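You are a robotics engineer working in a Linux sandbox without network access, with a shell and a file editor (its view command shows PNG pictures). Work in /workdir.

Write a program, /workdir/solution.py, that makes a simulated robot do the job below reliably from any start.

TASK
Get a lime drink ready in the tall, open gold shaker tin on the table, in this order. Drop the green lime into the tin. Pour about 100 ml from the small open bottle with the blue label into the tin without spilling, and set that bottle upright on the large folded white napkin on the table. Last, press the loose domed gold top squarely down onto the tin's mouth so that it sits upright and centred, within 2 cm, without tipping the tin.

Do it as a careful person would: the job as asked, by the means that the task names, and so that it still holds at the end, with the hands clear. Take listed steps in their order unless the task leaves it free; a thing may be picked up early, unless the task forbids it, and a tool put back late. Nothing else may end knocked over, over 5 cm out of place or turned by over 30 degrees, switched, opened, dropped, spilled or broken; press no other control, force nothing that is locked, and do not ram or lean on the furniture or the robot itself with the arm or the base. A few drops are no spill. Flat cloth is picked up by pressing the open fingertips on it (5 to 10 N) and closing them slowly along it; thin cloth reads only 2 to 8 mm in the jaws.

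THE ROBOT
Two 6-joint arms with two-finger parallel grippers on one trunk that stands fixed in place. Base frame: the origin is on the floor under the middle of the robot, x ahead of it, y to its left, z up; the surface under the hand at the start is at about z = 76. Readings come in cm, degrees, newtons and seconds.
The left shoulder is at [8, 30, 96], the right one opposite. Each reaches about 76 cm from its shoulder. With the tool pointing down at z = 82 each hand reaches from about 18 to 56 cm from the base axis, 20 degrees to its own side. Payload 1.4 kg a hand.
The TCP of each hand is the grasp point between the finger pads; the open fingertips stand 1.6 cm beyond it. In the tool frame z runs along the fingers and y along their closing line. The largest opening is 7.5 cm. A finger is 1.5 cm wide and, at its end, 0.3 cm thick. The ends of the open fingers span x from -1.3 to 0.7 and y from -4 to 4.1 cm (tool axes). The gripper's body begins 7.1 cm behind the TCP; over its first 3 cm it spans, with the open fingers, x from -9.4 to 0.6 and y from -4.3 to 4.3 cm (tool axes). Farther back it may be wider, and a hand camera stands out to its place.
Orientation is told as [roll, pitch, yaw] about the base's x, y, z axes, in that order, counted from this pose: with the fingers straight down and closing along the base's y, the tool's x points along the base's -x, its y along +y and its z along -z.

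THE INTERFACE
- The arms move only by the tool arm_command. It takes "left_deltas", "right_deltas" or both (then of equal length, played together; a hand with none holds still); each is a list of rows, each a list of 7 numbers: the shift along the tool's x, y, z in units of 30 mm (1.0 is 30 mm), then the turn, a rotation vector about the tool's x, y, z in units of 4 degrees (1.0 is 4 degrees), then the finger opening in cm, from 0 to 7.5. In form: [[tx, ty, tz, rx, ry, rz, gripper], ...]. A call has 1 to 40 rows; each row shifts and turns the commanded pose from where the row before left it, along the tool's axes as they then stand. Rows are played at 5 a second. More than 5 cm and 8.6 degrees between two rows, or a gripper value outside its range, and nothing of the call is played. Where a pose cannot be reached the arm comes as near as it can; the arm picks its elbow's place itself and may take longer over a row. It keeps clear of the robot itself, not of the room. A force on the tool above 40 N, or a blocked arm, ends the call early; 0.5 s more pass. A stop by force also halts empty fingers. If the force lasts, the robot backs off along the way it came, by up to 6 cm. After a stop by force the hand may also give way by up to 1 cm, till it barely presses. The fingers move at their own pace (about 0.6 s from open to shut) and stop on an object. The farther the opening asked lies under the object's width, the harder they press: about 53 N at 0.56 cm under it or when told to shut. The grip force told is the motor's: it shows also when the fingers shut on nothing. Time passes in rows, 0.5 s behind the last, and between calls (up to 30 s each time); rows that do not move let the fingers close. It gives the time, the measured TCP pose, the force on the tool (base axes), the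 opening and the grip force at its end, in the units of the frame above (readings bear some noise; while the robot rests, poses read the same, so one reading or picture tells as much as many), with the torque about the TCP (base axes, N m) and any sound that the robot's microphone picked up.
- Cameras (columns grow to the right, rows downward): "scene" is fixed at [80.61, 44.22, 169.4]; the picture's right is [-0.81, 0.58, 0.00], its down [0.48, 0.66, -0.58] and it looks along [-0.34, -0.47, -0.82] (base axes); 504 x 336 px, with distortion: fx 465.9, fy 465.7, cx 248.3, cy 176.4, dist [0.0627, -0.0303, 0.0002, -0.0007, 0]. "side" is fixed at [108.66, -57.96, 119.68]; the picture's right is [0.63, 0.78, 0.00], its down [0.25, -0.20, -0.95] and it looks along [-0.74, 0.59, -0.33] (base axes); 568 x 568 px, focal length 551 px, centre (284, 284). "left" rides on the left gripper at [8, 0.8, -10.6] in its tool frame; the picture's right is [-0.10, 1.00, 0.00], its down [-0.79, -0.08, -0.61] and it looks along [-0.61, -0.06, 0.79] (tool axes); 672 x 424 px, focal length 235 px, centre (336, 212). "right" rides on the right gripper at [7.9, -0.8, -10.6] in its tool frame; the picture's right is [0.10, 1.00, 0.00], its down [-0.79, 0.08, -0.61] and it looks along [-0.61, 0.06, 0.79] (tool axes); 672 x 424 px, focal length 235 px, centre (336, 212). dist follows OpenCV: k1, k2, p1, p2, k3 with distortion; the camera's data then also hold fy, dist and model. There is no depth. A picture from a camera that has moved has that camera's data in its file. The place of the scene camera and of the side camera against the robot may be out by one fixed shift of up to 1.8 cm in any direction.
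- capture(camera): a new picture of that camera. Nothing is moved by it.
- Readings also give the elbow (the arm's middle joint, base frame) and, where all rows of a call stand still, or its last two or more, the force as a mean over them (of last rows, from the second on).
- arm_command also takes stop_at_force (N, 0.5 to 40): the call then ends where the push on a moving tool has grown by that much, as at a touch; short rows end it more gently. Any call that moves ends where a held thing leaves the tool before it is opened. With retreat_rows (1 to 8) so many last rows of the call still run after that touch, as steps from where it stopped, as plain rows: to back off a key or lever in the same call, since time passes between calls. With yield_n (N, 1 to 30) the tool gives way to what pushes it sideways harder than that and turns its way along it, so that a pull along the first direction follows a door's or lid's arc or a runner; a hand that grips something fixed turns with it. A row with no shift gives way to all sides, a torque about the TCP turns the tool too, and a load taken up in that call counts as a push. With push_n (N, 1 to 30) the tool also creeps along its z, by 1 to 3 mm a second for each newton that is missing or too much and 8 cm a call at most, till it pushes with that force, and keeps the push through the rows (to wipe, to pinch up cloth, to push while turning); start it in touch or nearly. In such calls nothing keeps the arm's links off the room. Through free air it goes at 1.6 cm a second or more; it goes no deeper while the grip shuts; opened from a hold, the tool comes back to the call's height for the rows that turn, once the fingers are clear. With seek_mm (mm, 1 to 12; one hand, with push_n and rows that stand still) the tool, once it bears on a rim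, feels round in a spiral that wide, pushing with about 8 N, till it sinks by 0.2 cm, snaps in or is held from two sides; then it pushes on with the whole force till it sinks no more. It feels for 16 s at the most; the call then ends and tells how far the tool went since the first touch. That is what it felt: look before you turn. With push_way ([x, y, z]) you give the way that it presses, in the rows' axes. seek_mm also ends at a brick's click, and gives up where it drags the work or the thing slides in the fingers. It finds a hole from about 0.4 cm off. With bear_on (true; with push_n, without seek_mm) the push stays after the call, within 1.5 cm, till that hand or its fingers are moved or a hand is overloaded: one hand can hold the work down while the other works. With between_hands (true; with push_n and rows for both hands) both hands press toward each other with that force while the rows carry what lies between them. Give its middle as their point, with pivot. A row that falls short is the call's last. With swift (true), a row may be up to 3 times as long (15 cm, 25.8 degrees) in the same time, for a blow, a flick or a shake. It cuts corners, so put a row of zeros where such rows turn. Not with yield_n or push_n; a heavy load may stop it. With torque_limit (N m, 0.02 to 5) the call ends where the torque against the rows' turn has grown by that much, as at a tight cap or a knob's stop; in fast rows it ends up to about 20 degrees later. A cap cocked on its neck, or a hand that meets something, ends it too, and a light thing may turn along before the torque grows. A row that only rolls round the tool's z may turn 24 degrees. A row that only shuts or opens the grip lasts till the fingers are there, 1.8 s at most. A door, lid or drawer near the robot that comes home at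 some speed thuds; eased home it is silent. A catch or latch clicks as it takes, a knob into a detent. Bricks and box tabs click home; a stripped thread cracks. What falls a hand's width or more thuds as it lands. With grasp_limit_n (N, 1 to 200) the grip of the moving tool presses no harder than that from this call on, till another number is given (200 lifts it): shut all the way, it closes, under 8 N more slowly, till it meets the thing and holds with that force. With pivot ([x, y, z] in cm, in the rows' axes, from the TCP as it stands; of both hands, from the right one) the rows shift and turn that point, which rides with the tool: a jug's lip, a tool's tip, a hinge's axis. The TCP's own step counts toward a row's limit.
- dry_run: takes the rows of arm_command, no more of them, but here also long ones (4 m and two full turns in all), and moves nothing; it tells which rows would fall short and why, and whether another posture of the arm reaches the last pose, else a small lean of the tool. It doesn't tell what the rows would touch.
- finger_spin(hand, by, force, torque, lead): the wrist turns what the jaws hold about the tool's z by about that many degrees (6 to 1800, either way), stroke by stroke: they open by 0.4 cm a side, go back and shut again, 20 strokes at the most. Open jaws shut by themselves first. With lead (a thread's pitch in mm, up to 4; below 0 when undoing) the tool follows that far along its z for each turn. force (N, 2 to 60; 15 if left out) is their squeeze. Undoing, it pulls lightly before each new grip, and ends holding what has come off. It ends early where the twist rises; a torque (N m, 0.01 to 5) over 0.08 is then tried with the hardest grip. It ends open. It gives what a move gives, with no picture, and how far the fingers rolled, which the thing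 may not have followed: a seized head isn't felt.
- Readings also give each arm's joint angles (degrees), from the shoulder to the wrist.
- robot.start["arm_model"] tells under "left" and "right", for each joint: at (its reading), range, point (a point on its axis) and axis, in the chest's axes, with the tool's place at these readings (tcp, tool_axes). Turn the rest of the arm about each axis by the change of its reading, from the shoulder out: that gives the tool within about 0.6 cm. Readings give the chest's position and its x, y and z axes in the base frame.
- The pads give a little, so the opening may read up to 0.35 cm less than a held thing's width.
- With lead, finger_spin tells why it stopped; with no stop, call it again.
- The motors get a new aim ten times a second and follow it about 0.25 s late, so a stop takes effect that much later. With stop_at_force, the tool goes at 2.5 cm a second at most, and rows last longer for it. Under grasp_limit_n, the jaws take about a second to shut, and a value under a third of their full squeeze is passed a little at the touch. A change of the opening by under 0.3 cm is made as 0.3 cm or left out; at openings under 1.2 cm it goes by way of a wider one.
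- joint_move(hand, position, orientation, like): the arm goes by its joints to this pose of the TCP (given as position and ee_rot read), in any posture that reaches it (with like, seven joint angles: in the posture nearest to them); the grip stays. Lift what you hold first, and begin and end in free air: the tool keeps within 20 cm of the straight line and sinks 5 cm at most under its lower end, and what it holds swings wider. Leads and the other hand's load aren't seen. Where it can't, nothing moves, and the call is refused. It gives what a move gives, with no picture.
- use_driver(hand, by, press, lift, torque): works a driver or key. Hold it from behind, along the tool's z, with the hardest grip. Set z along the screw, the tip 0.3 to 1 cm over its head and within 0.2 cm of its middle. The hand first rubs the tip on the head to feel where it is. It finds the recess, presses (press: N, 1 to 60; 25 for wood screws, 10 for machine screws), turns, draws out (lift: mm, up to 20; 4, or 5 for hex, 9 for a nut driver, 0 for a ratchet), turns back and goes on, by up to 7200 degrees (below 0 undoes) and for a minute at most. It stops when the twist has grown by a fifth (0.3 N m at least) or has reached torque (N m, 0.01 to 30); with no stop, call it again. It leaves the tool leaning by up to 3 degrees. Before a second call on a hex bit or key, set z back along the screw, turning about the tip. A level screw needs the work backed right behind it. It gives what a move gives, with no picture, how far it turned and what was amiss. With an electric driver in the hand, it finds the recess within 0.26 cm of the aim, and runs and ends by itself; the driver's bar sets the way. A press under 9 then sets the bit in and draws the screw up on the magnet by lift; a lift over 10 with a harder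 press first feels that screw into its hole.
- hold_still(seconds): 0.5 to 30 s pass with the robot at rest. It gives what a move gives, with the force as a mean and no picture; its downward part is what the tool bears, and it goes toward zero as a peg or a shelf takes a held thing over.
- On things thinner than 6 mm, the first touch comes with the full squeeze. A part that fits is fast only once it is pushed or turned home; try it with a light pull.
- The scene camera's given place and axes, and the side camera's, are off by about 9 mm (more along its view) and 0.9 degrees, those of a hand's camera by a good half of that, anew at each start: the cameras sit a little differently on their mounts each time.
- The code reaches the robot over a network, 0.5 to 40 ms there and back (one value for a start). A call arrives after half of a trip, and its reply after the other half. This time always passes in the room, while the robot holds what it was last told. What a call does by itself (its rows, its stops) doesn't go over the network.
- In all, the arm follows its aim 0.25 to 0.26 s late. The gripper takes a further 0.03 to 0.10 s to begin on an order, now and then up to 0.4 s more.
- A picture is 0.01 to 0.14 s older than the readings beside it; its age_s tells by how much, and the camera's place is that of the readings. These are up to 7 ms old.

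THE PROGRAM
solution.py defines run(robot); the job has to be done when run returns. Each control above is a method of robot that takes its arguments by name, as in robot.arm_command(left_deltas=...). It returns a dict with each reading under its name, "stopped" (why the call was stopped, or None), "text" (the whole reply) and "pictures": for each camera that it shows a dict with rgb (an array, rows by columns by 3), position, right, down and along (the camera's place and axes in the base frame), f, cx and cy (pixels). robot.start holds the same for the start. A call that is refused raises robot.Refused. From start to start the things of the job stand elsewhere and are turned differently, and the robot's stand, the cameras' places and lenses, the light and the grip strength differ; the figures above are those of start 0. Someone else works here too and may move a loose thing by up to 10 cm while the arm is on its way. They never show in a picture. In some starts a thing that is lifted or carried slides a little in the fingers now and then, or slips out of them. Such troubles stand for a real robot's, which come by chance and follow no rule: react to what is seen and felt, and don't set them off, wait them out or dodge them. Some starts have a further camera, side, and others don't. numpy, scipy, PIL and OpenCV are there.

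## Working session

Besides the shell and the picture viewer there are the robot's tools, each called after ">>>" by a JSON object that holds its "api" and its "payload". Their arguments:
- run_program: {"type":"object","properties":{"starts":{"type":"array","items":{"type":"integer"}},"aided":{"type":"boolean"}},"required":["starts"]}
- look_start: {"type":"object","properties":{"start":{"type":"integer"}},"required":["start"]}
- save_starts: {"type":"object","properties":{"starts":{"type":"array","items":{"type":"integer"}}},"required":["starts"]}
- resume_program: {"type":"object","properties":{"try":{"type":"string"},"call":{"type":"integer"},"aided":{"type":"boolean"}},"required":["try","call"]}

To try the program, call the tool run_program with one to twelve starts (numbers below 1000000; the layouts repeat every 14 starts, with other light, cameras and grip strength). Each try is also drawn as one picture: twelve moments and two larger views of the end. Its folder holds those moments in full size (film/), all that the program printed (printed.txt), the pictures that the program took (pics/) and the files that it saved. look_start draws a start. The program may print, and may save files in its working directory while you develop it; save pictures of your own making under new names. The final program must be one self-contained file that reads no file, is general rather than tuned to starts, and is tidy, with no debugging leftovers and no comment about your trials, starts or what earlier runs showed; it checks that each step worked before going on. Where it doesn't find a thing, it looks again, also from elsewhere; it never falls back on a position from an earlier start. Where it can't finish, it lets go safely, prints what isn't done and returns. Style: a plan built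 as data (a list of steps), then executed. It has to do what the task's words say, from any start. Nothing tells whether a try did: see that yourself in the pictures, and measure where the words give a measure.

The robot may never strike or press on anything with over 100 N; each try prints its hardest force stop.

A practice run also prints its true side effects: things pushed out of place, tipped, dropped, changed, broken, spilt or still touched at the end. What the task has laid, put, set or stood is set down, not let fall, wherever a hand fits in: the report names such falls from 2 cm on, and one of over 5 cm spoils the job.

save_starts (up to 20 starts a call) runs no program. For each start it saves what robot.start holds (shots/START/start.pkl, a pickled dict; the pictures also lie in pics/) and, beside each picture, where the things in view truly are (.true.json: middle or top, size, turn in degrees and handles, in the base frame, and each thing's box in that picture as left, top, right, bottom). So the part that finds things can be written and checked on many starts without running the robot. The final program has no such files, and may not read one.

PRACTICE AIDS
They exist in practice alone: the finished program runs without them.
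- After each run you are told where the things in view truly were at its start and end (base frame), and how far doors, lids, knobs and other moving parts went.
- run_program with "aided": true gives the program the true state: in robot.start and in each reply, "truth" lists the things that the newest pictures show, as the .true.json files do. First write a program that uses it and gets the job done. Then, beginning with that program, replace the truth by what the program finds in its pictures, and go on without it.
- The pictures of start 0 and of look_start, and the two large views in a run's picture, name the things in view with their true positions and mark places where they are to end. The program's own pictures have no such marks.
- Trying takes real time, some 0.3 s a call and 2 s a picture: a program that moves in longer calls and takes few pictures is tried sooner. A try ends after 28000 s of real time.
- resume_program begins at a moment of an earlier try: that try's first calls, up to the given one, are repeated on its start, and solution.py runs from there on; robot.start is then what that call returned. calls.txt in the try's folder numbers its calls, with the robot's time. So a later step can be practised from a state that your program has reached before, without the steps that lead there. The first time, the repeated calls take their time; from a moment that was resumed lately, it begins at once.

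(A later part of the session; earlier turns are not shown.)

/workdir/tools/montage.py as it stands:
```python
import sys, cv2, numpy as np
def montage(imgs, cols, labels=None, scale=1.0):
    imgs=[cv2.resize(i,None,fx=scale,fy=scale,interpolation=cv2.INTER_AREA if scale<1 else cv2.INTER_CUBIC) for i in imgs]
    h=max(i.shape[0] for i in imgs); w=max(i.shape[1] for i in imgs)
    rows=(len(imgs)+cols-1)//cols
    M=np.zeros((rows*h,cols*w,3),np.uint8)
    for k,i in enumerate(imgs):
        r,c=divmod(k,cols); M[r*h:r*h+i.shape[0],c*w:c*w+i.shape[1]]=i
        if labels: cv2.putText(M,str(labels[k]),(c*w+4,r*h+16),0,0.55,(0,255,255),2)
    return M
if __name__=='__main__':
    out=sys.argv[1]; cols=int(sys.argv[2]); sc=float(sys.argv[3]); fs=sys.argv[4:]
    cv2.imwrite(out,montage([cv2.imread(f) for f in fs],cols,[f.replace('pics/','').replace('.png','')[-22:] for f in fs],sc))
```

View /workdir/runs/025_start18/film.png

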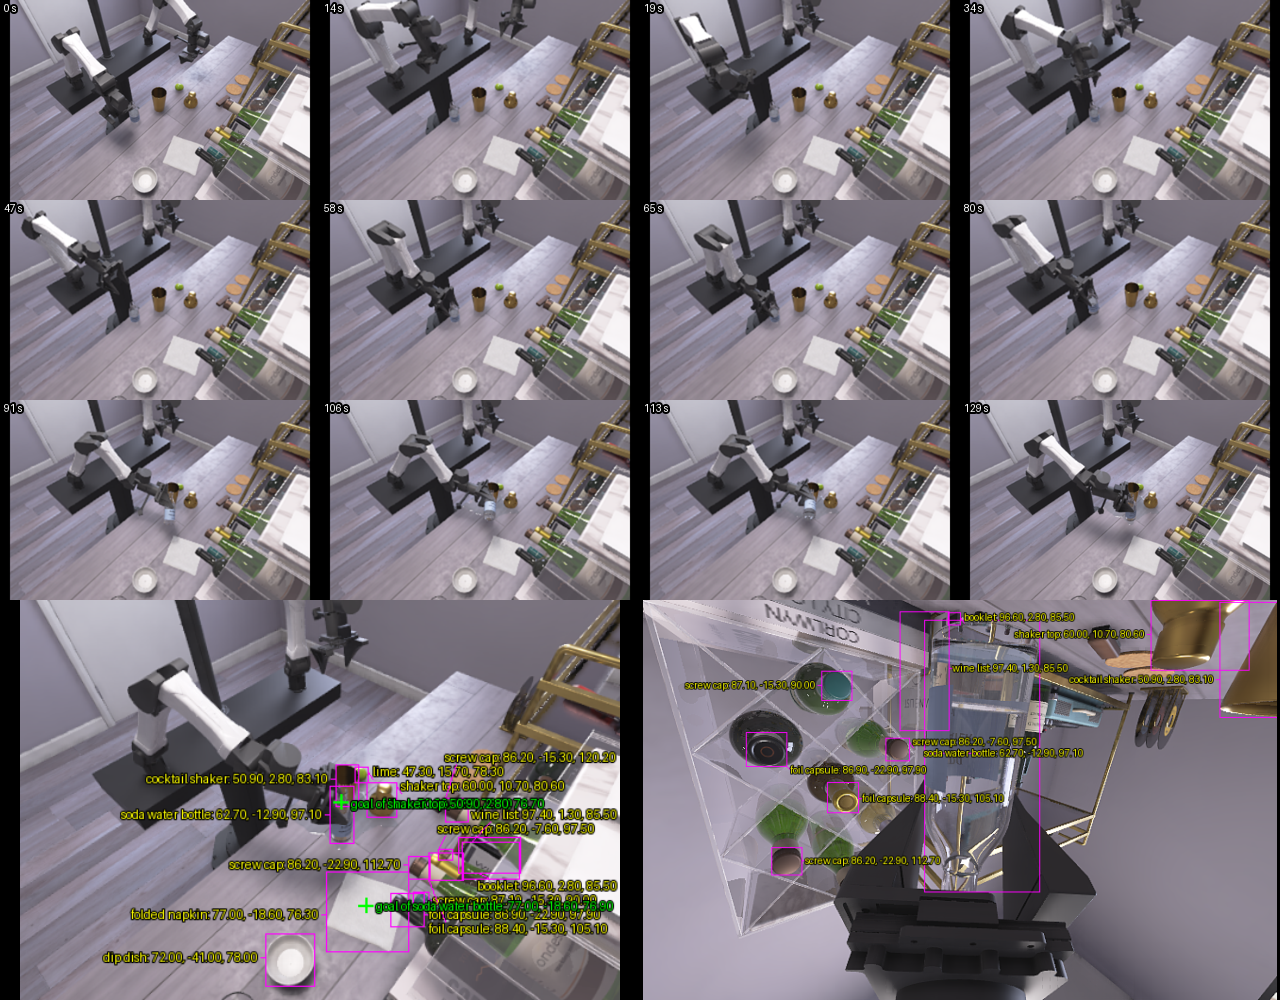

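>>> {"api": "run_program", "payload": {"starts": [28,29,30,31,32,33,34,35,36,37], "aided": true}}

```text
start 28: the program ran to its end; ended at 366 s after 219 calls; force stops 0; side effects: none; picture: runs/027_start28/film.png
truly, at the start (base frame, cm): lime middle [51.0, 6.4, 78.3], turned 76.0 degrees; cocktail shaker middle [62.5, 4.5, 83.1], turned 108.0 degrees; soda water bottle middle [48.7, -12.5, 84.1], turned 171.0 degrees; folded napkin middle [64.0, -15.0, 76.3], turned -90.0 degrees; shaker top middle [44.0, 29.8, 80.6], turned -12.0 degrees; dip dish middle [67.0, -31.0, 78.0], turned -90.0 degrees; record brush middle [69.0, 35.0, 77.1], turned -98.0 degrees; tumbler middle [68.0, -46.0, 80.6], turned -90.0 degrees; coaster middle [69.0, 49.0, 76.3], turned -80.0 degrees; wine glass middle [81.0, -41.0, 86.2], turned -90.0 degrees; coaster middle [69.0, 61.0, 76.3], turned -90.0 degrees
truly, at the end (base frame, cm): lime middle [62.8, 4.6, 79.1], turned 91.0 degrees; cocktail shaker middle [62.6, 4.6, 83.1], turned 108.0 degrees; soda water bottle middle [63.3, -15.1, 84.7], turned 163.0 degrees; folded napkin middle [64.0, -15.0, 76.3], turned -90.0 degrees; shaker top middle [62.6, 4.5, 93.8], turned -61.0 degrees
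truly, parts that move: left table drawer slides from 0 (shut) to 330 (open) mm: 0 at the start, 0 to 0 on the way, 0 at the end
About 99 of 197 ml have been poured.
The drink is ready.

start 29: the program ran to its end; ended at 345 s after 209 calls; force stops 0; side effects: none; picture: runs/027_start29/film.png
truly, at the start (base frame, cm): lime middle [34.3, 17.2, 78.3], turned -102.0 degrees; cocktail shaker middle [43.4, -4.8, 83.1], turned 151.0 degrees; soda water bottle middle [32.1, -24.5, 84.1], turned 22.0 degrees; folded napkin middle [65.0, -7.2, 76.3], turned 102.0 degrees; shaker top middle [48.9, 22.8, 80.6], turned -60.0 degrees; dip dish middle [62.0, -36.0, 78.0], turned -90.0 degrees; record brush middle [64.0, 30.0, 77.1], turned -98.0 degrees; coaster middle [64.0, 44.0, 76.3], turned -80.0 degrees; tumbler middle [63.0, -51.0, 80.6], turned -90.0 degrees; coaster middle [64.0, 56.0, 76.3], turned -90.0 degrees; foil capsule middle [76.9, -17.9, 97.9], turned 90.0 degrees; wine glass middle [76.0, -46.0, 86.2], turned -90.0 degrees; screw cap middle [77.1, -10.3, 90.0], turned 90.0 degrees; whisky bottle middle [83.5, 26.5, 91.1], turned -102.0 degrees; whisky bottle middle [83.0, 38.5, 94.3], turned -80.0 degrees; screw cap middle [76.2, -17.9, 112.7], turned 90.0 degrees
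truly, at the end (base frame, cm): lime middle [43.3, -4.9, 79.4], turned -42.0 degrees; cocktail shaker middle [43.4, -4.8, 83.1], turned 151.0 degrees; soda water bottle middle [64.2, -7.5, 84.7], turned -3.0 degrees; folded napkin middle [65.0, -7.2, 76.3], turned 102.0 degrees; shaker top middle [43.3, -4.8, 93.8], turned -93.0 degrees; screw cap middle [76.2, -17.9, 112.7], turned 90.0 degrees
truly, parts that move: middle table drawer slides from 0 (shut) to 330 (open) mm: 0 at the start, 0 to 0 on the way, 0 at the end
About 100 of 166 ml have been poured.
The drink is ready.

start 30: the program ran to its end; ended at 380 s after 231 calls; force stops 0; side effects: none; picture: runs/027_start30/film.png
truly, at the start (base frame, cm): lime middle [48.1, 10.6, 78.3], turned 39.0 degrees; cocktail shaker middle [42.9, -6.3, 83.1], turned -60.0 degrees; soda water bottle middle [35.4, -18.2, 84.1], turned -72.0 degrees; folded napkin middle [63.0, -15.3, 76.3], turned -70.0 degrees; shaker top middle [44.4, 21.7, 80.6], turned -83.0 degrees; dip dish middle [62.0, -41.0, 78.0], turned -90.0 degrees; record brush middle [64.0, 25.0, 77.1], turned -98.0 degrees; coaster middle [64.0, 39.0, 76.3], turned -80.0 degrees; coaster middle [64.0, 51.0, 76.3], turned -90.0 degrees; tumbler middle [63.0, -56.0, 80.6], turned -90.0 degrees; foil capsule middle [76.9, -22.9, 97.9], turned 90.0 degrees; screw cap middle [77.1, -15.3, 90.0], turned 90.0 degrees; wine glass middle [76.0, -51.0, 86.2], turned -90.0 degrees; screw cap middle [76.2, -7.6, 97.5], turned 90.0 degrees; whisky bottle middle [83.0, 33.5, 94.3], turned -80.0 degrees; screw cap middle [76.2, -22.9, 112.7], turned 90.0 degrees
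truly, at the end (base frame, cm): lime middle [42.9, -6.2, 79.4], turned 31.0 degrees; cocktail shaker middle [42.9, -6.2, 83.1], turned -60.0 degrees; soda water bottle middle [62.2, -15.3, 84.7], turned -119.0 degrees; folded napkin middle [63.0, -15.3, 76.3], turned -70.0 degrees; shaker top middle [42.9, -6.3, 93.8], turned -115.0 degrees
truly, parts that move: middle table drawer slides from 0 (shut) to 330 (open) mm: 0 at the start, 0 to 0 on the way, 0 at the end
About 98 of 194 ml have been poured.
The drink is ready.

start 31: the program ran to its end; ended at 385 s after 227 calls; force stops 0; side effects: none; picture: runs/027_start31/film.png
truly, at the start (base frame, cm): lime middle [34.5, -2.9, 78.3], turned -127.0 degrees; cocktail shaker middle [51.3, -0.1, 83.1], turned 19.0 degrees; soda water bottle middle [41.5, -19.2, 84.1], turned -164.0 degrees; folded napkin middle [69.2, -16.1, 76.3], turned 85.0 degrees; shaker top middle [50.4, 22.4, 80.6], turned 180.0 degrees; dip dish middle [62.0, -36.0, 78.0], turned -90.0 degrees; record brush middle [64.0, 30.0, 77.1], turned -98.0 degrees; coaster middle [64.0, 44.0, 76.3], turned -80.0 degrees; tumbler middle [63.0, -51.0, 80.6], turned -90.0 degrees; coaster middle [64.0, 56.0, 76.3], turned -90.0 degrees; foil capsule middle [76.9, -17.9, 97.9], turned 90.0 degrees; wine glass middle [76.0, -46.0, 86.2], turned -90.0 degrees; screw cap middle [77.1, -10.3, 90.0], turned 90.0 degrees; whisky bottle middle [83.5, 26.5, 91.1], turned -102.0 degrees; whisky bottle middle [83.0, 38.5, 94.3], turned -80.0 degrees
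truly, at the end (base frame, cm): lime middle [51.3, -0.1, 79.6], turned -131.0 degrees; cocktail shaker middle [51.3, 0.0, 83.1], turned 18.0 degrees; soda water bottle middle [68.4, -16.1, 84.7], turned 162.0 degrees; folded napkin middle [69.2, -16.1, 76.3], turned 85.0 degrees; shaker top middle [51.3, -0.2, 93.8], turned 158.0 degrees; screw cap middle [76.2, -17.9, 112.7], turned 90.0 degrees
About 102 of 153 ml have been poured.
The drink is ready.

start 32: the program ran to its end; ended at 776 s after 421 calls; force stops 0; side effects: shaker lid on the floor; picture: runs/027_start32/film.png
truly, at the start (base frame, cm): lime middle [47.3, 15.7, 78.3], turned -131.0 degrees; cocktail shaker middle [48.0, -4.9, 83.1], turned -146.0 degrees; soda water bottle middle [44.0, -20.9, 84.1], turned 54.0 degrees; folded napkin middle [77.0, -18.6, 76.3], turned -161.0 degrees; shaker top middle [60.0, 10.7, 80.6], turned -174.0 degrees; dip dish middle [72.0, -41.0, 78.0], turned -90.0 degrees; record brush middle [74.0, 25.0, 77.1], turned -98.0 degrees; coaster middle [74.0, 39.0, 76.3], turned -80.0 degrees; middle table drawer middle [61.3, -5.0, 63.9], slid to 0.0 (shut 0.0, open 33.0); coaster middle [74.0, 51.0, 76.3], turned -90.0 degrees; tumbler middle [73.0, -56.0, 80.6], turned -90.0 degrees
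truly, at the end (base frame, cm): lime middle [47.9, -5.0, 79.7], turned 149.0 degrees; cocktail shaker middle [48.0, -4.9, 83.1], turned -146.0 degrees; soda water bottle middle [75.6, -18.6, 84.7], turned 62.0 degrees; folded napkin middle [77.0, -18.6, 76.3], turned -161.0 degrees; shaker top middle [85.7, 26.7, 3.4], turned 62.0 degrees
truly, parts that move: middle table drawer slides from 0 (shut) to 330 (open) mm: 0 at the start, 0 to 0 on the way, 0 at the end; left table drawer slides from 0 (shut) to 330 (open) mm: 0 at the start, 0 to 0 on the way, 0 at the end
Could not yet pour 100 ml into the tin: stopped in row 12 (right hand): the held thing left the tool; the commanded pose is now the measured one.
About 102 of 165 ml have been poured.
Could not yet press the top onto the tin: the tin is out of the left arm's reach.
Could not yet press the top onto the tin: the top cannot be found.
Could not yet press the top onto the tin: the top cannot be found.
Could not yet press the top onto the tin: the top cannot be found.
Could not yet press the top onto the tin: the top cannot be found.
Could not yet press the top onto the tin: the top cannot be found.
Not done: press the top onto the tin; bring the hands clear.

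start 33: the program ran to its end; ended at 376 s after 218 calls; force stops 0; side effects: none; picture: runs/027_start33/film.png
truly, at the start (base frame, cm): lime middle [41.1, -1.5, 78.3], turned 95.0 degrees; cocktail shaker middle [59.3, 4.1, 83.1], turned -19.0 degrees; soda water bottle middle [52.2, -25.5, 84.1], turned 156.0 degrees; folded napkin middle [72.8, -14.3, 76.3], turned 109.0 degrees; shaker top middle [49.4, 23.8, 80.6], turned -28.0 degrees; dip dish middle [72.0, -36.0, 78.0], turned -90.0 degrees; record brush middle [74.0, 30.0, 77.1], turned -98.0 degrees; coaster middle [74.0, 44.0, 76.3], turned -80.0 degrees; tumbler middle [73.0, -51.0, 80.6], turned -90.0 degrees; coaster middle [74.0, 56.0, 76.3], turned -90.0 degrees
truly, at the end (base frame, cm): lime middle [59.3, 4.2, 79.8], turned 44.0 degrees; cocktail shaker middle [59.3, 4.1, 83.1], turned -19.0 degrees; soda water bottle middle [71.9, -14.5, 84.7], turned 174.0 degrees; folded napkin middle [72.8, -14.3, 76.3], turned 109.0 degrees; shaker top middle [59.2, 4.1, 93.8], turned -46.0 degrees
truly, parts that move: middle table drawer slides from 0 (shut) to 330 (open) mm: 0 at the start, 0 to 0 on the way, 0 at the end; right table drawer slides from 0 (shut) to 330 (open) mm: 0 at the start, 0 to 0 on the way, 0 at the end; left table drawer slides from 0 (shut) to 330 (open) mm: 0 at the start, 0 to 0 on the way, 0 at the end
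About 106 of 201 ml have been poured.
The drink is ready.

start 34: the program ran to its end; ended at 391 s after 224 calls; force stops 0; side effects: none; picture: runs/027_start34/film.png
truly, at the start (base frame, cm): lime middle [43.6, 9.6, 78.3], turned 62.0 degrees; cocktail shaker middle [45.1, -11.6, 83.1], turned 1.0 degrees; soda water bottle middle [55.7, -10.6, 84.1], turned -56.0 degrees; folded napkin middle [76.6, -17.2, 76.3], turned 11.0 degrees; shaker top middle [56.3, 19.4, 80.6], turned 120.0 degrees; dip dish middle [72.0, -41.0, 78.0], turned -90.0 degrees; record brush middle [74.0, 25.0, 77.1], turned -98.0 degrees; coaster middle [74.0, 39.0, 76.3], turned -80.0 degrees; tumbler middle [73.0, -56.0, 80.6], turned -90.0 degrees
truly, at the end (base frame, cm): lime middle [47.6, -3.7, 79.4], turned -34.0 degrees; cocktail shaker middle [47.5, -3.7, 83.1], turned 3.0 degrees; soda water bottle middle [75.8, -17.2, 84.7], turned -136.0 degrees; folded napkin middle [76.6, -17.2, 76.3], turned 11.0 degrees; shaker top middle [47.4, -3.7, 93.8], turned 94.0 degrees
truly, parts that move: middle table drawer slides from 0 (shut) to 330 (open) mm: 0 at the start, 0 to 0 on the way, 0 at the end; left table drawer slides from 0 (shut) to 330 (open) mm: 0 at the start, 0 to 0 on the way, 0 at the end
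Could not yet drop the lime into the tin: the tin is no longer where it was.
About 101 of 159 ml have been poured.
The drink is ready.

start 35: the program ran to its end; ended at 392 s after 233 calls; force stops 0; side effects: none; picture: runs/027_start35/film.png
truly, at the start (base frame, cm): lime middle [50.9, 13.1, 78.3], turned -98.0 degrees; cocktail shaker middle [44.9, 0.5, 83.1], turned -84.0 degrees; soda water bottle middle [51.2, -24.8, 84.1], turned 70.0 degrees; folded napkin middle [70.4, -10.9, 76.3], turned 62.0 degrees; shaker top middle [65.3, 8.6, 80.6], turned -88.0 degrees; dip dish middle [67.0, -36.0, 78.0], turned -90.0 degrees; record brush middle [69.0, 30.0, 77.1], turned -98.0 degrees; coaster middle [69.0, 44.0, 76.3], turned -80.0 degrees; tumbler middle [68.0, -51.0, 80.6], turned -90.0 degrees; coaster middle [69.0, 56.0, 76.3], turned -90.0 degrees; wine glass middle [81.0, -46.0, 86.2], turned -90.0 degrees; foil capsule middle [81.9, -17.9, 97.9], turned 90.0 degrees
truly, at the end (base frame, cm): lime middle [44.7, 0.5, 79.5], turned -102.0 degrees; cocktail shaker middle [44.9, 0.5, 83.1], turned -84.0 degrees; soda water bottle middle [69.8, -11.0, 84.7], turned 80.0 degrees; folded napkin middle [70.4, -10.9, 76.3], turned 62.0 degrees; shaker top middle [44.8, 0.4, 93.8], turned -105.0 degrees
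Could not yet pour 100 ml into the tin: the tin cannot be seen.
About 95 of 147 ml have been poured.
The drink is ready.

start 36: the program ran to its end; ended at 840 s after 465 calls; force stops 0; side effects: shaker lid was dropped, not set down; shaker lid was not pressed home; picture: runs/027_start36/film.png
truly, at the start (base frame, cm): lime middle [42.8, 4.9, 78.3], turned 28.0 degrees; cocktail shaker middle [52.0, 5.0, 83.1], turned -90.0 degrees; soda water bottle middle [42.1, -16.6, 84.1], turned 48.0 degrees; folded napkin middle [70.5, -3.1, 76.3], turned -164.0 degrees; shaker top middle [53.4, 26.3, 80.6], turned -127.0 degrees; dip dish middle [67.0, -31.0, 78.0], turned -90.0 degrees; record brush middle [69.0, 35.0, 77.1], turned -98.0 degrees; tumbler middle [68.0, -46.0, 80.6], turned -90.0 degrees; coaster middle [69.0, 49.0, 76.3], turned -80.0 degrees; wine glass middle [81.0, -41.0, 86.2], turned -90.0 degrees; coaster middle [69.0, 61.0, 76.3], turned -90.0 degrees
truly, at the end (base frame, cm): lime middle [52.0, 5.3, 79.6], turned -1.0 degrees; cocktail shaker middle [52.0, 5.0, 83.1], turned -90.0 degrees; soda water bottle middle [69.3, -3.5, 84.7], turned 46.0 degrees; folded napkin middle [70.5, -3.1, 76.3], turned -164.0 degrees; shaker top middle [54.6, 15.8, 79.4], turned 174.0 degrees
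truly, parts that move: middle table drawer slides from 0 (shut) to 330 (open) mm: 0 at the start, 0 to 0 on the way, 0 at the end; right table drawer slides from 0 (shut) to 330 (open) mm: 0 at the start, 0 to 0 on the way, 0 at the end
Could not yet drop the lime into the tin: the lime cannot be seen.
Could not yet drop the lime into the tin: the lime cannot be seen.
Could not yet drop the lime into the tin: the lime cannot be seen.
About 94 of 175 ml have been poured.
Could not yet press the top onto the tin: stopped in row 6 (left hand): the held thing left the tool; the commanded pose is now the measured one.
Could not yet press the top onto the tin: the top cannot be found.
Could not yet press the top onto the tin: the top cannot be found.
Could not yet press the top onto the tin: the top cannot be found.
Could not yet press the top onto the tin: the top cannot be found.
Could not yet press the top onto the tin: the top cannot be found.
Not done: press the top onto the tin; bring the hands clear.

start 37: the program ran to its end; ended at 403 s after 236 calls; force stops 0; side effects: none; picture: runs/027_start37/film.png
truly, at the start (base frame, cm): lime middle [48.7, 18.7, 78.3], turned -115.0 degrees; cocktail shaker middle [54.8, -2.7, 83.1], turned 158.0 degrees; soda water bottle middle [44.9, -18.0, 84.1], turned -142.0 degrees; folded napkin middle [74.2, -13.9, 76.3], turned 125.0 degrees; shaker top middle [62.0, 14.1, 80.6], turned 2.0 degrees; dip dish middle [72.0, -36.0, 78.0], turned -90.0 degrees; record brush middle [74.0, 30.0, 77.1], turned -98.0 degrees; coaster middle [74.0, 44.0, 76.3], turned -80.0 degrees; tumbler middle [73.0, -51.0, 80.6], turned -90.0 degrees; coaster middle [74.0, 56.0, 76.3], turned -90.0 degrees
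truly, at the end (base frame, cm): lime middle [54.7, -2.9, 79.0], turned -38.0 degrees; cocktail shaker middle [54.8, -2.8, 83.1], turned 158.0 degrees; soda water bottle middle [73.3, -14.0, 84.7], turned -146.0 degrees; folded napkin middle [74.2, -13.9, 76.3], turned 125.0 degrees; shaker top middle [54.7, -2.9, 93.8], turned -14.0 degrees
truly, parts that move: middle table drawer slides from 0 (shut) to 330 (open) mm: 0 at the start, 0 to 0 on the way, 0 at the end; left table drawer slides from 0 (shut) to 330 (open) mm: 0 at the start, 0 to 0 on the way, 0 at the end
Could not yet pour 100 ml into the tin: the tin cannot be seen.
About 103 of 199 ml have been poured.
The drink is ready.
```

```bash
cd /workdir && sed -n '/grasp top/,$p' runs/027_start32/say.txt | cut -c1-200 | head -34; echo; sed -n '/grasp top/,$p' runs/027_start36/say.txt | cut -c1-200 | head -34
```

```text
[322.4] grasp top left -19 50 [-0.75  0.27  0.6 ]
[327.0] look 72 l tin[ 0.1 -0.  -0. ] top[0.1 0.2 0.1] nap[ 0.4  0.2 -0.1] | bot 0.25/0.40
[327.0] look 73 r tin[ 0.1 -0.  -0. ] nap[ 0.4  0.2 -0.1] | top 0.17/0.45 top 0.17/0.45 top 0.17/0.45
[330.7] look 74 l tin[ 0.1 -0.  -0. ] top[0.  0.2 0.1] nap[ 0.4  0.2 -0.1] | bot 0.22/0.38
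[330.7] look 75 r tin[ 0.1 -0.  -0. ] nap[ 0.4  0.2 -0.1] | top 0.17/0.47 top 0.17/0.50 top 0.17/0.50
[334.2] look 76 l tin[ 0.1 -0.  -0. ] top[0.  0.2 0.1] nap[ 0.4  0.2 -0.1] | nap 0.53/0.74 nap 0.54/0.74 bot 0.36/0.58 bot 0.35/0.57 bot 0.34/0.55
[334.2] look 77 r tin[ 0.1 -0.  -0. ] nap[ 0.4  0.2 -0.1] | top 0.17/0.53 top 0.17/0.53
[337.7] look 78 l tin[ 0.1 -0.  -0. ] top[0.  0.3 0.1] nap[ 0.4  0.2 -0.1] | bot 0.28/0.44 bot 0.29/0.45 bot 0.16/0.26
[337.7] look 79 r tin[ 0.1 -0.  -0. ] nap[ 0.4  0.2 -0.1] | top 0.17/0.53 top 0.17/0.53 top 0.17/0.53
[344.4] look 80 l top[-0.   0.3  0.1] | nap 0.46/0.69 nap 0.49/0.73 nap 0.48/0.73 nap 0.37/0.42 nap 0.36/0.41 bot 0.27/0.51 bot 0.28/0.53 bot 0.29/0.54
[344.4] look 81 r tin[ 0.1 -0.  -0. ] nap[ 0.4  0.2 -0.1] | top 0.17/0.53 top 0.17/0.53 top 0.09/0.33
[348.6] gripped top 4.51 off centre [-0.03  0.02 -0.04] square 0.06
[356.6]     moved top 23.5 11.0
[356.6] look 82 l tin[ 0.1 -0.  -0. ] nap[ 0.4  0.2 -0.1] bot[ 0.6  0.2 -0. ] top[-0.1  0.4  0.2]/0:1 | top 0.57/0.66 bot 0.59/0.59 bot 0.59/0.59 bot 0.56/0.56
[360.1] look 83 r tin[ 0.1 -0.  -0. ] nap[ 0.4  0.2 -0.1] bot[ 0.6  0.2 -0. ] | bot 0.64/0.64 bot 0.64/0.64 bot 0.61/0.61
[374.4]    lower [-0.05  0.    0.18]
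[375.5]    lower [-0.05 -0.07  0.15]
[376.6]    lower [ 0.12 -0.14  0.5 ]
[377.7]    lower [ 0.48 -0.32  1.  ]
[378.7] let go top [38.69  7.59 75.99] 1.4 ([38.6, 7.7, 80.6], 1, [75.9, 85.4])
[381.2] !! ['heard: thud, thud']
[385.7] TROUBLE press the top onto the tin the tin is out of the left arm's reach
[392.1] look 84 l tin[ 0.1 -0.  -0. ] | top 0.02/0.02 top 0.02/0.02 nap 0.26/1.00 nap 0.27/0.57 nap 0.26/0.60 nap 0.30/0.42
[395.3] look 85 l tin[ 0.1 -0.  -0. ] | top 0.02/0.02 top 0.08/0.10
[395.3] look 86 r tin[ 0.1 -0.  -0. ] nap[ 0.4  0.2 -0.1] | top 0.00/0.00 top 0.00/0.00
[399.6] look 87 l tin[ 0.1  0.  -0. ] nap[ 0.4  0.2 -0.1] | top 0.25/0.25 top 0.00/0.00
[399.6] look 88 r tin[ 0.1  0.  -0. ] nap[ 0.4  0.2 -0.1] | top 0.00/0.00
[403.4] look 89 l tin[ 0.1 -0.  -0. ] nap[ 0.4  0.2 -0.1] | top 0.17/0.17 top 0.26/0.26 top 0.00/0.00
[408.9] look 90 r tin[ 0.1 -0.  -0. ] nap[ 0.4  0.2 -0.1] | top 0.15/0.31 top 0.35/0.35 top 0.00/0.00
[413.7] look 91 l tin[ 0.1 -0.  -0. ] nap[ 0.4  0.2 -0.1] | top 0.25/0.25 top 0.02/0.02
[418.6] look 92 r tin[ 0.1 -0.  -0. ] nap[ 0.4  0.2 -0.1] | top 0.00/0.00
[424.6] look 93 l tin[ 0.1 -0.  -0. ] nap[ 0.4  0.2 -0.1] | top 0.20/0.21 top 0.25/0.32
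[431.3] look 94 r tin[ 0.1  0.  -0. ] nap[ 0.4  0.3 -0.1] | top 0.24/0.24
[437.5] look 95 l tin[ 0.1  0.  -0. ] nap[ 0.4  0.3 -0.1] | top 0.21/0.21 top 0.02/0.02

[419.6] grasp top left 1 50 [-0.8  -0.01  0.6 ]
[424.0] look 104 l tin[ 0.   0.1 -0. ] top[0.  0.1 0.1] nap[ 0.2  0.1 -0.1] | 
[424.0] look 105 r tin[ 0.   0.1 -0. ] top[0.  0.1 0.1] nap[ 0.2  0.1 -0.1] | 
[427.8] look 106 l tin[ 0.   0.1 -0. ] top[0.  0.2 0.1] nap[ 0.2  0.1 -0.1] | bot 0.42/0.69 bot 0.44/0.71
[427.8] look 107 r tin[ 0.   0.1 -0. ] top[0.  0.2 0.1] nap[ 0.2  0.1 -0.1] | 
[431.6] look 108 l tin[ 0.1  0.1 -0. ] top[0.  0.2 0.1] nap[ 0.2  0.2 -0.1] bot[0.3 0.1 0.1] | bot 0.48/0.64 bot 0.48/0.64
[431.6] look 109 r tin[ 0.1  0.1 -0. ] top[0.  0.2 0.1] nap[ 0.2  0.2 -0.1] | 
[434.8] look 110 l tin[ 0.1  0.1 -0. ] top[0.  0.2 0. ] nap[ 0.2  0.2 -0.1] bot[0.2 0.1 0.1] | bot 0.67/0.69 bot 0.66/0.68
[434.8] look 111 r tin[ 0.1  0.1 -0. ] top[0.  0.2 0. ] nap[ 0.2  0.2 -0.1] | 
[439.1] look 112 l tin[ 0.1  0.1 -0. ] top[0.  0.2 0. ] nap[ 0.2  0.2 -0.1] bot[0.2 0.1 0.1] | 
[439.1] look 113 r tin[ 0.1  0.1 -0. ] top[0.  0.2 0. ] nap[ 0.2  0.2 -0.1] | 
[442.7] gripped top 4.51 off centre [0.07 0.03 0.05] square -0.13
[449.4] !! ['stopped in row 6 (left hand): the held thing left the tool; the commanded pose is now the measured one']
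[451.9] TROUBLE press the top onto the tin stopped in row 6 (left hand): the held thing left the tool; the commanded pose is now the measured one
[454.3] let go top [53.78 26.49 85.58] 0.2 ([54.6, 15.8, 79.4], 104, [72.5, 86.4])
[461.6] look 114 l tin[ 0.1  0.1 -0. ] | top 0.20/0.20 top 0.21/0.21 top 0.04/0.04 nap 0.29/1.00 nap 0.21/0.38 nap 0.29/1.00 nap 0.28/0.62
[461.6] look 115 r tin[ 0.1  0.1 -0. ] nap[ 0.2  0.2 -0.1] | tin 0.43/0.69 tin 0.43/0.69 tin 0.42/0.68 tin 0.13/0.25 top 0.35/0.56 top 0.22/0.48 top 0.24/0.24 top 0.06/0.06
[465.8] look 116 l tin[ 0.1  0.1 -0. ] nap[ 0.2  0.2 -0.1] | top 0.29/0.29 top 0.00/0.00
[471.6] look 117 r tin[ 0.1  0.1 -0. ] nap[ 0.2  0.2 -0.1] | top 0.24/0.25 top 0.24/0.62
[477.1] look 118 l tin[ 0.1  0.1 -0. ] | top 0.14/0.14 top 0.10/0.20 top 0.15/0.15 top 0.02/0.02 nap 0.21/0.50 nap 0.21/0.57 nap 0.17/0.28
[482.4] look 119 r tin[ 0.1  0.1 -0. ] nap[ 0.2  0.2 -0.1] | tin 0.53/0.74 tin 0.53/0.74 top 0.34/0.43 top 0.26/0.35 top 0.22/0.33 top 0.04/0.04
[488.5] look 120 l tin[ 0.1  0.1 -0. ] nap[ 0.2  0.2 -0.1] bot[0.2 0.1 0.1] | top 0.20/0.20 top 0.21/0.21 top 0.00/0.00 bot 0.51/0.64 bot 0.50/0.63
[495.0] look 121 r tin[ 0.1  0.1 -0. ] nap[ 0.2  0.2 -0.1] bot[0.3 0.1 0.1] | tin 0.49/0.67 tin 0.51/0.66 tin 0.51/0.66 tin 0.19/0.39 top 0.19/0.19 top 0.16/0.25 top 0.04/0.11
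[501.0] look 122 l tin[ 0.1  0.1 -0. ] | top 0.31/0.36 top 0.21/0.21 top 0.10/0.10 top 0.00/0.00 nap 0.23/0.35
[507.0] look 123 r tin[ 0.1  0.1 -0. ] nap[ 0.2  0.2 -0.1] | 
[513.0] look 124 l tin[ 0.1  0.1 -0. ] nap[ 0.2  0.2 -0.1] | top 0.13/0.16 top 0.11/0.11
[520.2] look 125 r tin[ 0.1  0.1 -0. ] nap[ 0.2  0.2 -0.1] | top 0.37/0.41 top 0.17/0.24 top 0.04/0.11
[527.0] look 126 l tin[ 0.1  0.1 -0. ] nap[ 0.2  0.2 -0.1] | top 0.35/0.35 top 0.00/0.00
[533.8] look 127 r tin[ 0.1  0.1 -0. ] nap[ 0.2  0.2 -0.1] | 
[537.6] TROUBLE press the top onto the tin the top cannot be found
[537.6] look 128 l tin[ 0.1  0.1 -0. ] | top 0.27/0.27 top 0.23/0.23 top 0.00/0.00 nap 0.29/1.00 nap 0.24/0.49 nap 0.29/1.00 nap 0.16/0.23
[537.6] look 129 r nap[ 0.2  0.2 -0.1] | tin 0.39/0.64 tin 0.39/0.64 tin 0.39/0.65 tin 0.09/0.19 top 0.35/0.58 top 0.26/0.52 top 0.24/0.24 top 0.08/0.08
[542.4] look 130 l tin[ 0.1  0.1 -0. ] nap[ 0.2  0.2 -0.1] | top 0.29/0.29 top 0.00/0.00
[548.2] look 131 r tin[ 0.1  0.1 -0. ] nap[ 0.2  0.2 -0.1] | top 0.20/0.22 top 0.20/0.32 top 0.24/0.62
```

View /workdir/runs/027_start32/film.png

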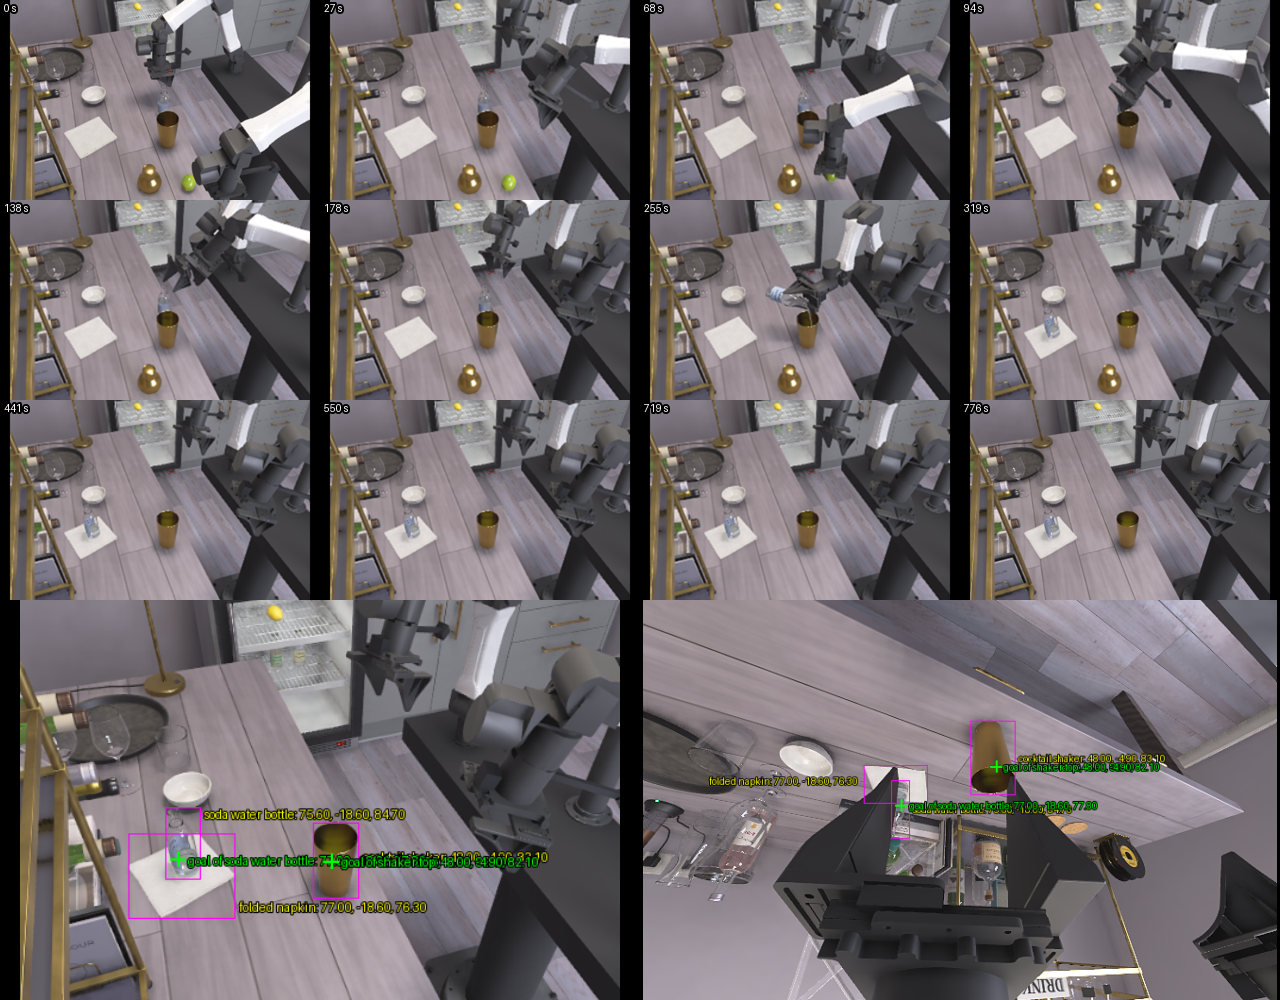

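View /workdir/runs/027_start36/film.png

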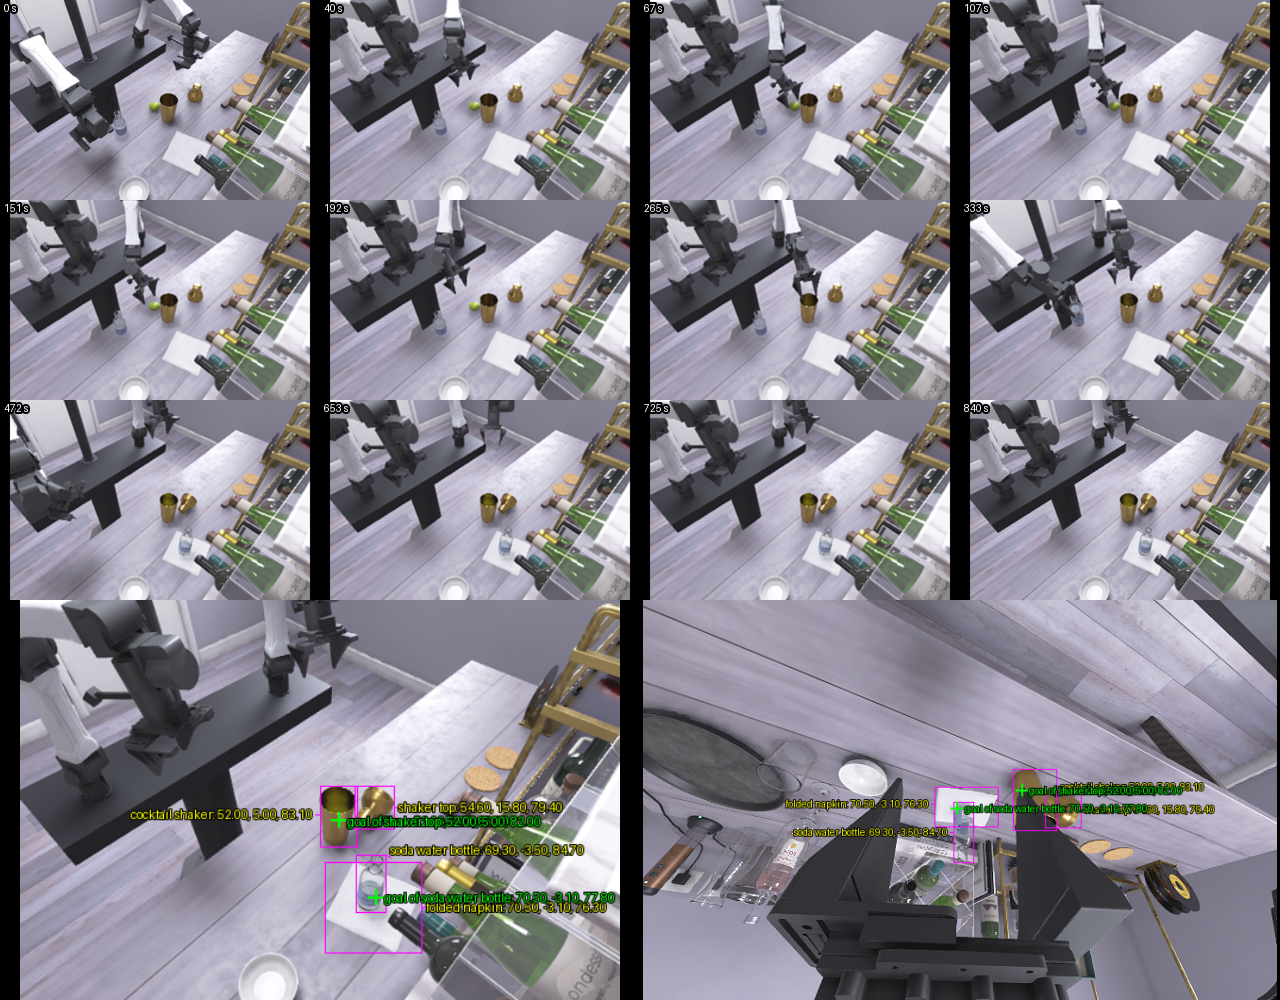

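```bash
cd /workdir && sed -n '/grasp lime/,/TROUBLE/p' runs/027_start36/say.txt | cut -c1-210 | head -16; for s in 35 37; do echo == $s; grep -B7 -A3 'TROUBLE' runs/027_start$s/say.txt | cut -c1-210; done; cat dev/resume.py; cat tools/v.py
```

```text
[ 39.8] grasp lime left 1 42 [-0.87 -0.02  0.48]
[ 44.5] look 8 l tin[ 0.1  0.2 -0. ] top[0.1 0.2 0.1] lim[0.3 0.2 0. ] nap[ 0.2  0.2 -0.1] bot[0.1 0.1 0. ] | lim 0.71/0.71 bot 0.72/0.72 bot 0.72/0.72
[ 44.5] look 9 r tin[ 0.1  0.2 -0. ] top[0.1 0.2 0.1] lim[0.2 0.3 0. ] nap[ 0.2  0.2 -0.1] bot[0.2 0.1 0. ] | 
[ 47.3] look 10 l tin[ 0.1  0.2 -0. ] top[0.  0.3 0.1] lim[0.2 0.3 0. ] nap[ 0.2  0.3 -0.1] | lim 0.71/0.71
[ 47.3] look 11 r tin[ 0.1  0.2 -0. ] top[-0.   0.3  0.1] lim[0.1 0.3 0. ] nap[ 0.1  0.3 -0.1] bot[0.1 0.1 0. ] | 
[ 50.5] look 12 l tin[ 0.1  0.2 -0. ] top[-0.   0.3  0.1] lim[0.1 0.3 0. ] nap[ 0.2  0.3 -0.1] | top 0.72/0.72 top 0.72/0.72 lim 0.68/0.68 lim 0.66/0.66 lim 0.68/0.68 lim 0.70/0.70
[ 50.5] look 13 r tin[ 0.1  0.2 -0. ] top[-0.   0.3  0.1] lim[0.1 0.3 0. ] nap[ 0.2  0.3 -0.1] bot[0.1 0.1 0. ] | 
[ 53.4] look 14 l top[-0.   0.3  0.1] | tin 0.35/0.73 tin 0.35/0.73 tin 0.35/0.73 tin 0.25/0.40 tin 0.18/0.67 top 0.74/0.74 top 0.74/0.74 lim 0.55/0.55 lim 0.60/0.60 lim 0.59/0.59 lim 0.54/0.54 nap 0.17/0.19 na
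[ 53.4] look 15 r tin[ 0.1  0.2 -0. ] nap[ 0.1  0.4 -0.1] bot[0.1 0.1 0. ] | top 0.15/0.35
[ 57.9] look 16 r nap[ 0.1  0.3 -0.1] bot[0.  0.1 0. ] | tin 0.37/0.76 tin 0.35/0.71 tin 0.34/0.69 tin 0.35/0.71 lim 0.28/0.56 lim 0.28/0.56 lim 0.32/0.68
[ 62.6] look 17 r tin[ 0.   0.1 -0. ] lim[0.1 0.2 0. ] nap[ 0.1  0.2 -0.1] | top 0.38/0.71 top 0.38/0.71 top 0.36/0.70 top 0.34/0.47 top 0.13/0.37
[ 69.6] look 18 l top[-0.   0.2  0.1] | tin 0.21/0.75 tin 0.18/0.64 tin 0.20/0.69 tin 0.30/0.52 top 0.74/0.74 lim 0.53/0.53 lim 0.51/0.51 lim 0.54/0.54 lim 0.54/0.54 nap 0.32/0.36 nap 0.18/0.45 nap 0.20/0.56 bo
[ 69.6] look 19 r nap[ 0.1  0.2 -0.1] bot[0.1 0.  0. ] | tin 0.28/0.65 tin 0.28/0.65 tin 0.28/0.65 tin 0.11/0.38 top 0.19/0.38
[ 73.9] look 20 r nap[ 0.1  0.2 -0.1] bot[0.1 0.  0. ] | tin 0.33/0.73 tin 0.32/0.71 tin 0.32/0.71 tin 0.39/0.87 tin 0.17/0.41 lim 0.37/0.69 lim 0.36/0.68 lim 0.36/0.67 lim 0.13/0.33
[ 76.7] look 21 r tin[ 0.   0.1 -0. ] nap[ 0.1  0.2 -0.1] | 
[ 80.4] TROUBLE drop the lime into the tin the lime cannot be seen
== 35
[141.3] look 39 l tin[ 0. -0. -0.] top[0.2 0.  0.1] nap[ 0.2 -0.1 -0.1] | 
[144.9] gripped bottle 5.33 off centre [0.08 0.07 0.02] square -0.12
[153.3] look 40 r top[0.2 0.  0.1] nap[ 0.2 -0.1 -0.1] | 
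[156.4] look 41 l tin[ 0. -0. -0.] top[0.2 0.  0.1] | nap 0.12/0.36
[159.4] stance Stance(azimuth=np.float64(18.060433420035622), course=np.float64(-71.93956657996438), height=6) 38.06043342003562
[167.4] look 42 r  | tin 0.25/0.81 tin 0.26/0.79 tin 0.27/0.77 tin 0.10/0.28 top 0.33/0.75 top 0.37/0.83 top 0.33/0.75 top 0.31/0.74
[167.4] look 43 l top[0.2 0.  0.1] | tin 0.12/0.32 nap 0.28/0.76 nap 0.25/0.78
[167.4] TROUBLE pour 100 ml into the tin the tin cannot be seen
[179.9] look 44 l tin[ 0. -0. -0.] top[0.2 0.  0.1] nap[ 0.2 -0.1 -0.1] | top 0.73/0.73 top 0.71/0.71
[182.8] stance Stance(azimuth=np.float64(18.050418790691587), course=np.float64(-71.9495812093084), height=6) 38.05041879069159
[190.8] look 45 r tin[ 0. -0. -0.] | top 0.33/0.78 top 0.35/0.79 top 0.37/0.87 top 0.31/0.77
== 37
[140.4] look 39 l tin[ 0.1  0.1 -0. ] top[0.1 0.2 0.1] nap[ 0.2  0.1 -0.1] | 
[144.6] gripped bottle 5.24 off centre [ 0.13  0.04 -0.18] square 0.01
[152.7] look 40 r tin[ 0.1  0.1 -0. ] nap[ 0.3  0.1 -0.1] | top 0.36/0.65 top 0.42/0.74 top 0.42/0.74 top 0.44/0.75 top 0.13/0.25
[156.4] look 41 l tin[0.1 0.1 0. ] top[0.2 0.2 0.1] | nap 0.17/0.23
[160.1] stance Stance(azimuth=np.float64(19.155788648359078), course=np.float64(-70.84421135164092), height=7) 29.155788648359078
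[167.5] look 42 r  | tin 0.18/0.53 tin 0.23/0.72 tin 0.27/0.75 tin 0.11/0.26 nap 0.07/0.23 nap 0.11/0.33
[167.5] look 43 l top[0.2 0.2 0.1] | tin 0.24/0.77 tin 0.24/0.77 tin 0.24/0.77 nap 0.24/0.45 nap 0.18/0.50
[167.5] TROUBLE pour 100 ml into the tin the tin cannot be seen
[180.1] look 44 l tin[0.1 0.1 0. ] top[0.2 0.2 0.1] nap[ 0.3  0.1 -0.1] | 
[183.7] stance Stance(azimuth=np.float64(19.140073984151673), course=np.float64(-70.85992601584833), height=7) 29.140073984151673
[191.2] look 45 r tin[0.1 0.1 0. ] | tin 0.18/0.55 top 0.17/0.39 nap 0.13/0.41
def revive(robot,run,n):
    """A Bartender in the state of look n of an earlier try."""
    L=pickle.load(open(f'/workdir/runs/{run}/log.pkl','rb')); now=robot.start
    class R:
        start=L['start']
        def __getattr__(s,k): return getattr(robot,k)
    job=Bartender(R()); DEBUG.begin(job)
    for d in L['data']:
        if d[0]=='move':
            a=job.rig.arms[d[1]]; a.target=d[2][-1]; a.command=a.chain(d[4])[0]; a.load=d[5]; a.trim=d[4]-a.target+a.sag(a.target)
        elif d[1]['n']==n: e=d[1]; break
    for h,a in job.rig.arms.items(): a.set_errors(e['errors'][h]); a.joints=e['joints'][h]; a.opening=e['opening'][h]
    for k,(pl,hd) in e['things'].items(): job.scene.put(k,pl,hd and job.rig.arms[hd])
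    job.scene.spread=e['spread']; job.wanted=list(e['things'])
    for d in L['data']:
        if d[0]=='look' and job.rig.arms[d[1]['hand']].tint is None:
            g=Rig(R()); a=g.arms[d[1]['hand']]; a.joints=d[1]['joints'][a.hand]; View(d[1]['pic'],a,[]); job.rig.arms[a.hand].tint=a.tint
    job.rig.wait(0.5)
    return job
import sys,glob,cv2; sys.path.insert(0,'/workdir/tools')
from montage import montage
run=sorted(glob.glob(f'/workdir/runs/*_start{sys.argv[1]}'))[-1] if '_' not in sys.argv[1] else '/workdir/runs/'+sys.argv[1]
ns=[int(x) for x in sys.argv[2].split(',')]; cols=int(sys.argv[3]) if len(sys.argv)>3 else 3; sc=float(sys.argv[4]) if len(sys.argv)>4 else 0.7
cv2.imwrite('/workdir/out/m1.png',montage([cv2.imread(f'{run}/v{n:03d}.jpg') for n in ns],cols,ns,sc))
```

```bash
cd /workdir && python3 tools/v.py 027_start36 12,14,15,16 2 0.95 && cp out/m1.png out/a.png && python3 - <<'E'
import sys,cv2; sys.path.insert(0,'tools')
from montage import montage
ims=[cv2.imread(f'runs/027_start{s}/v{n:03d}.jpg') for s in (35,37) for n in (42,43)]
cv2.imwrite('out/b.png',montage(ims,2,['35/42','35/43','37/42','37/43'],0.95))
E
```

```text
(no output)
```

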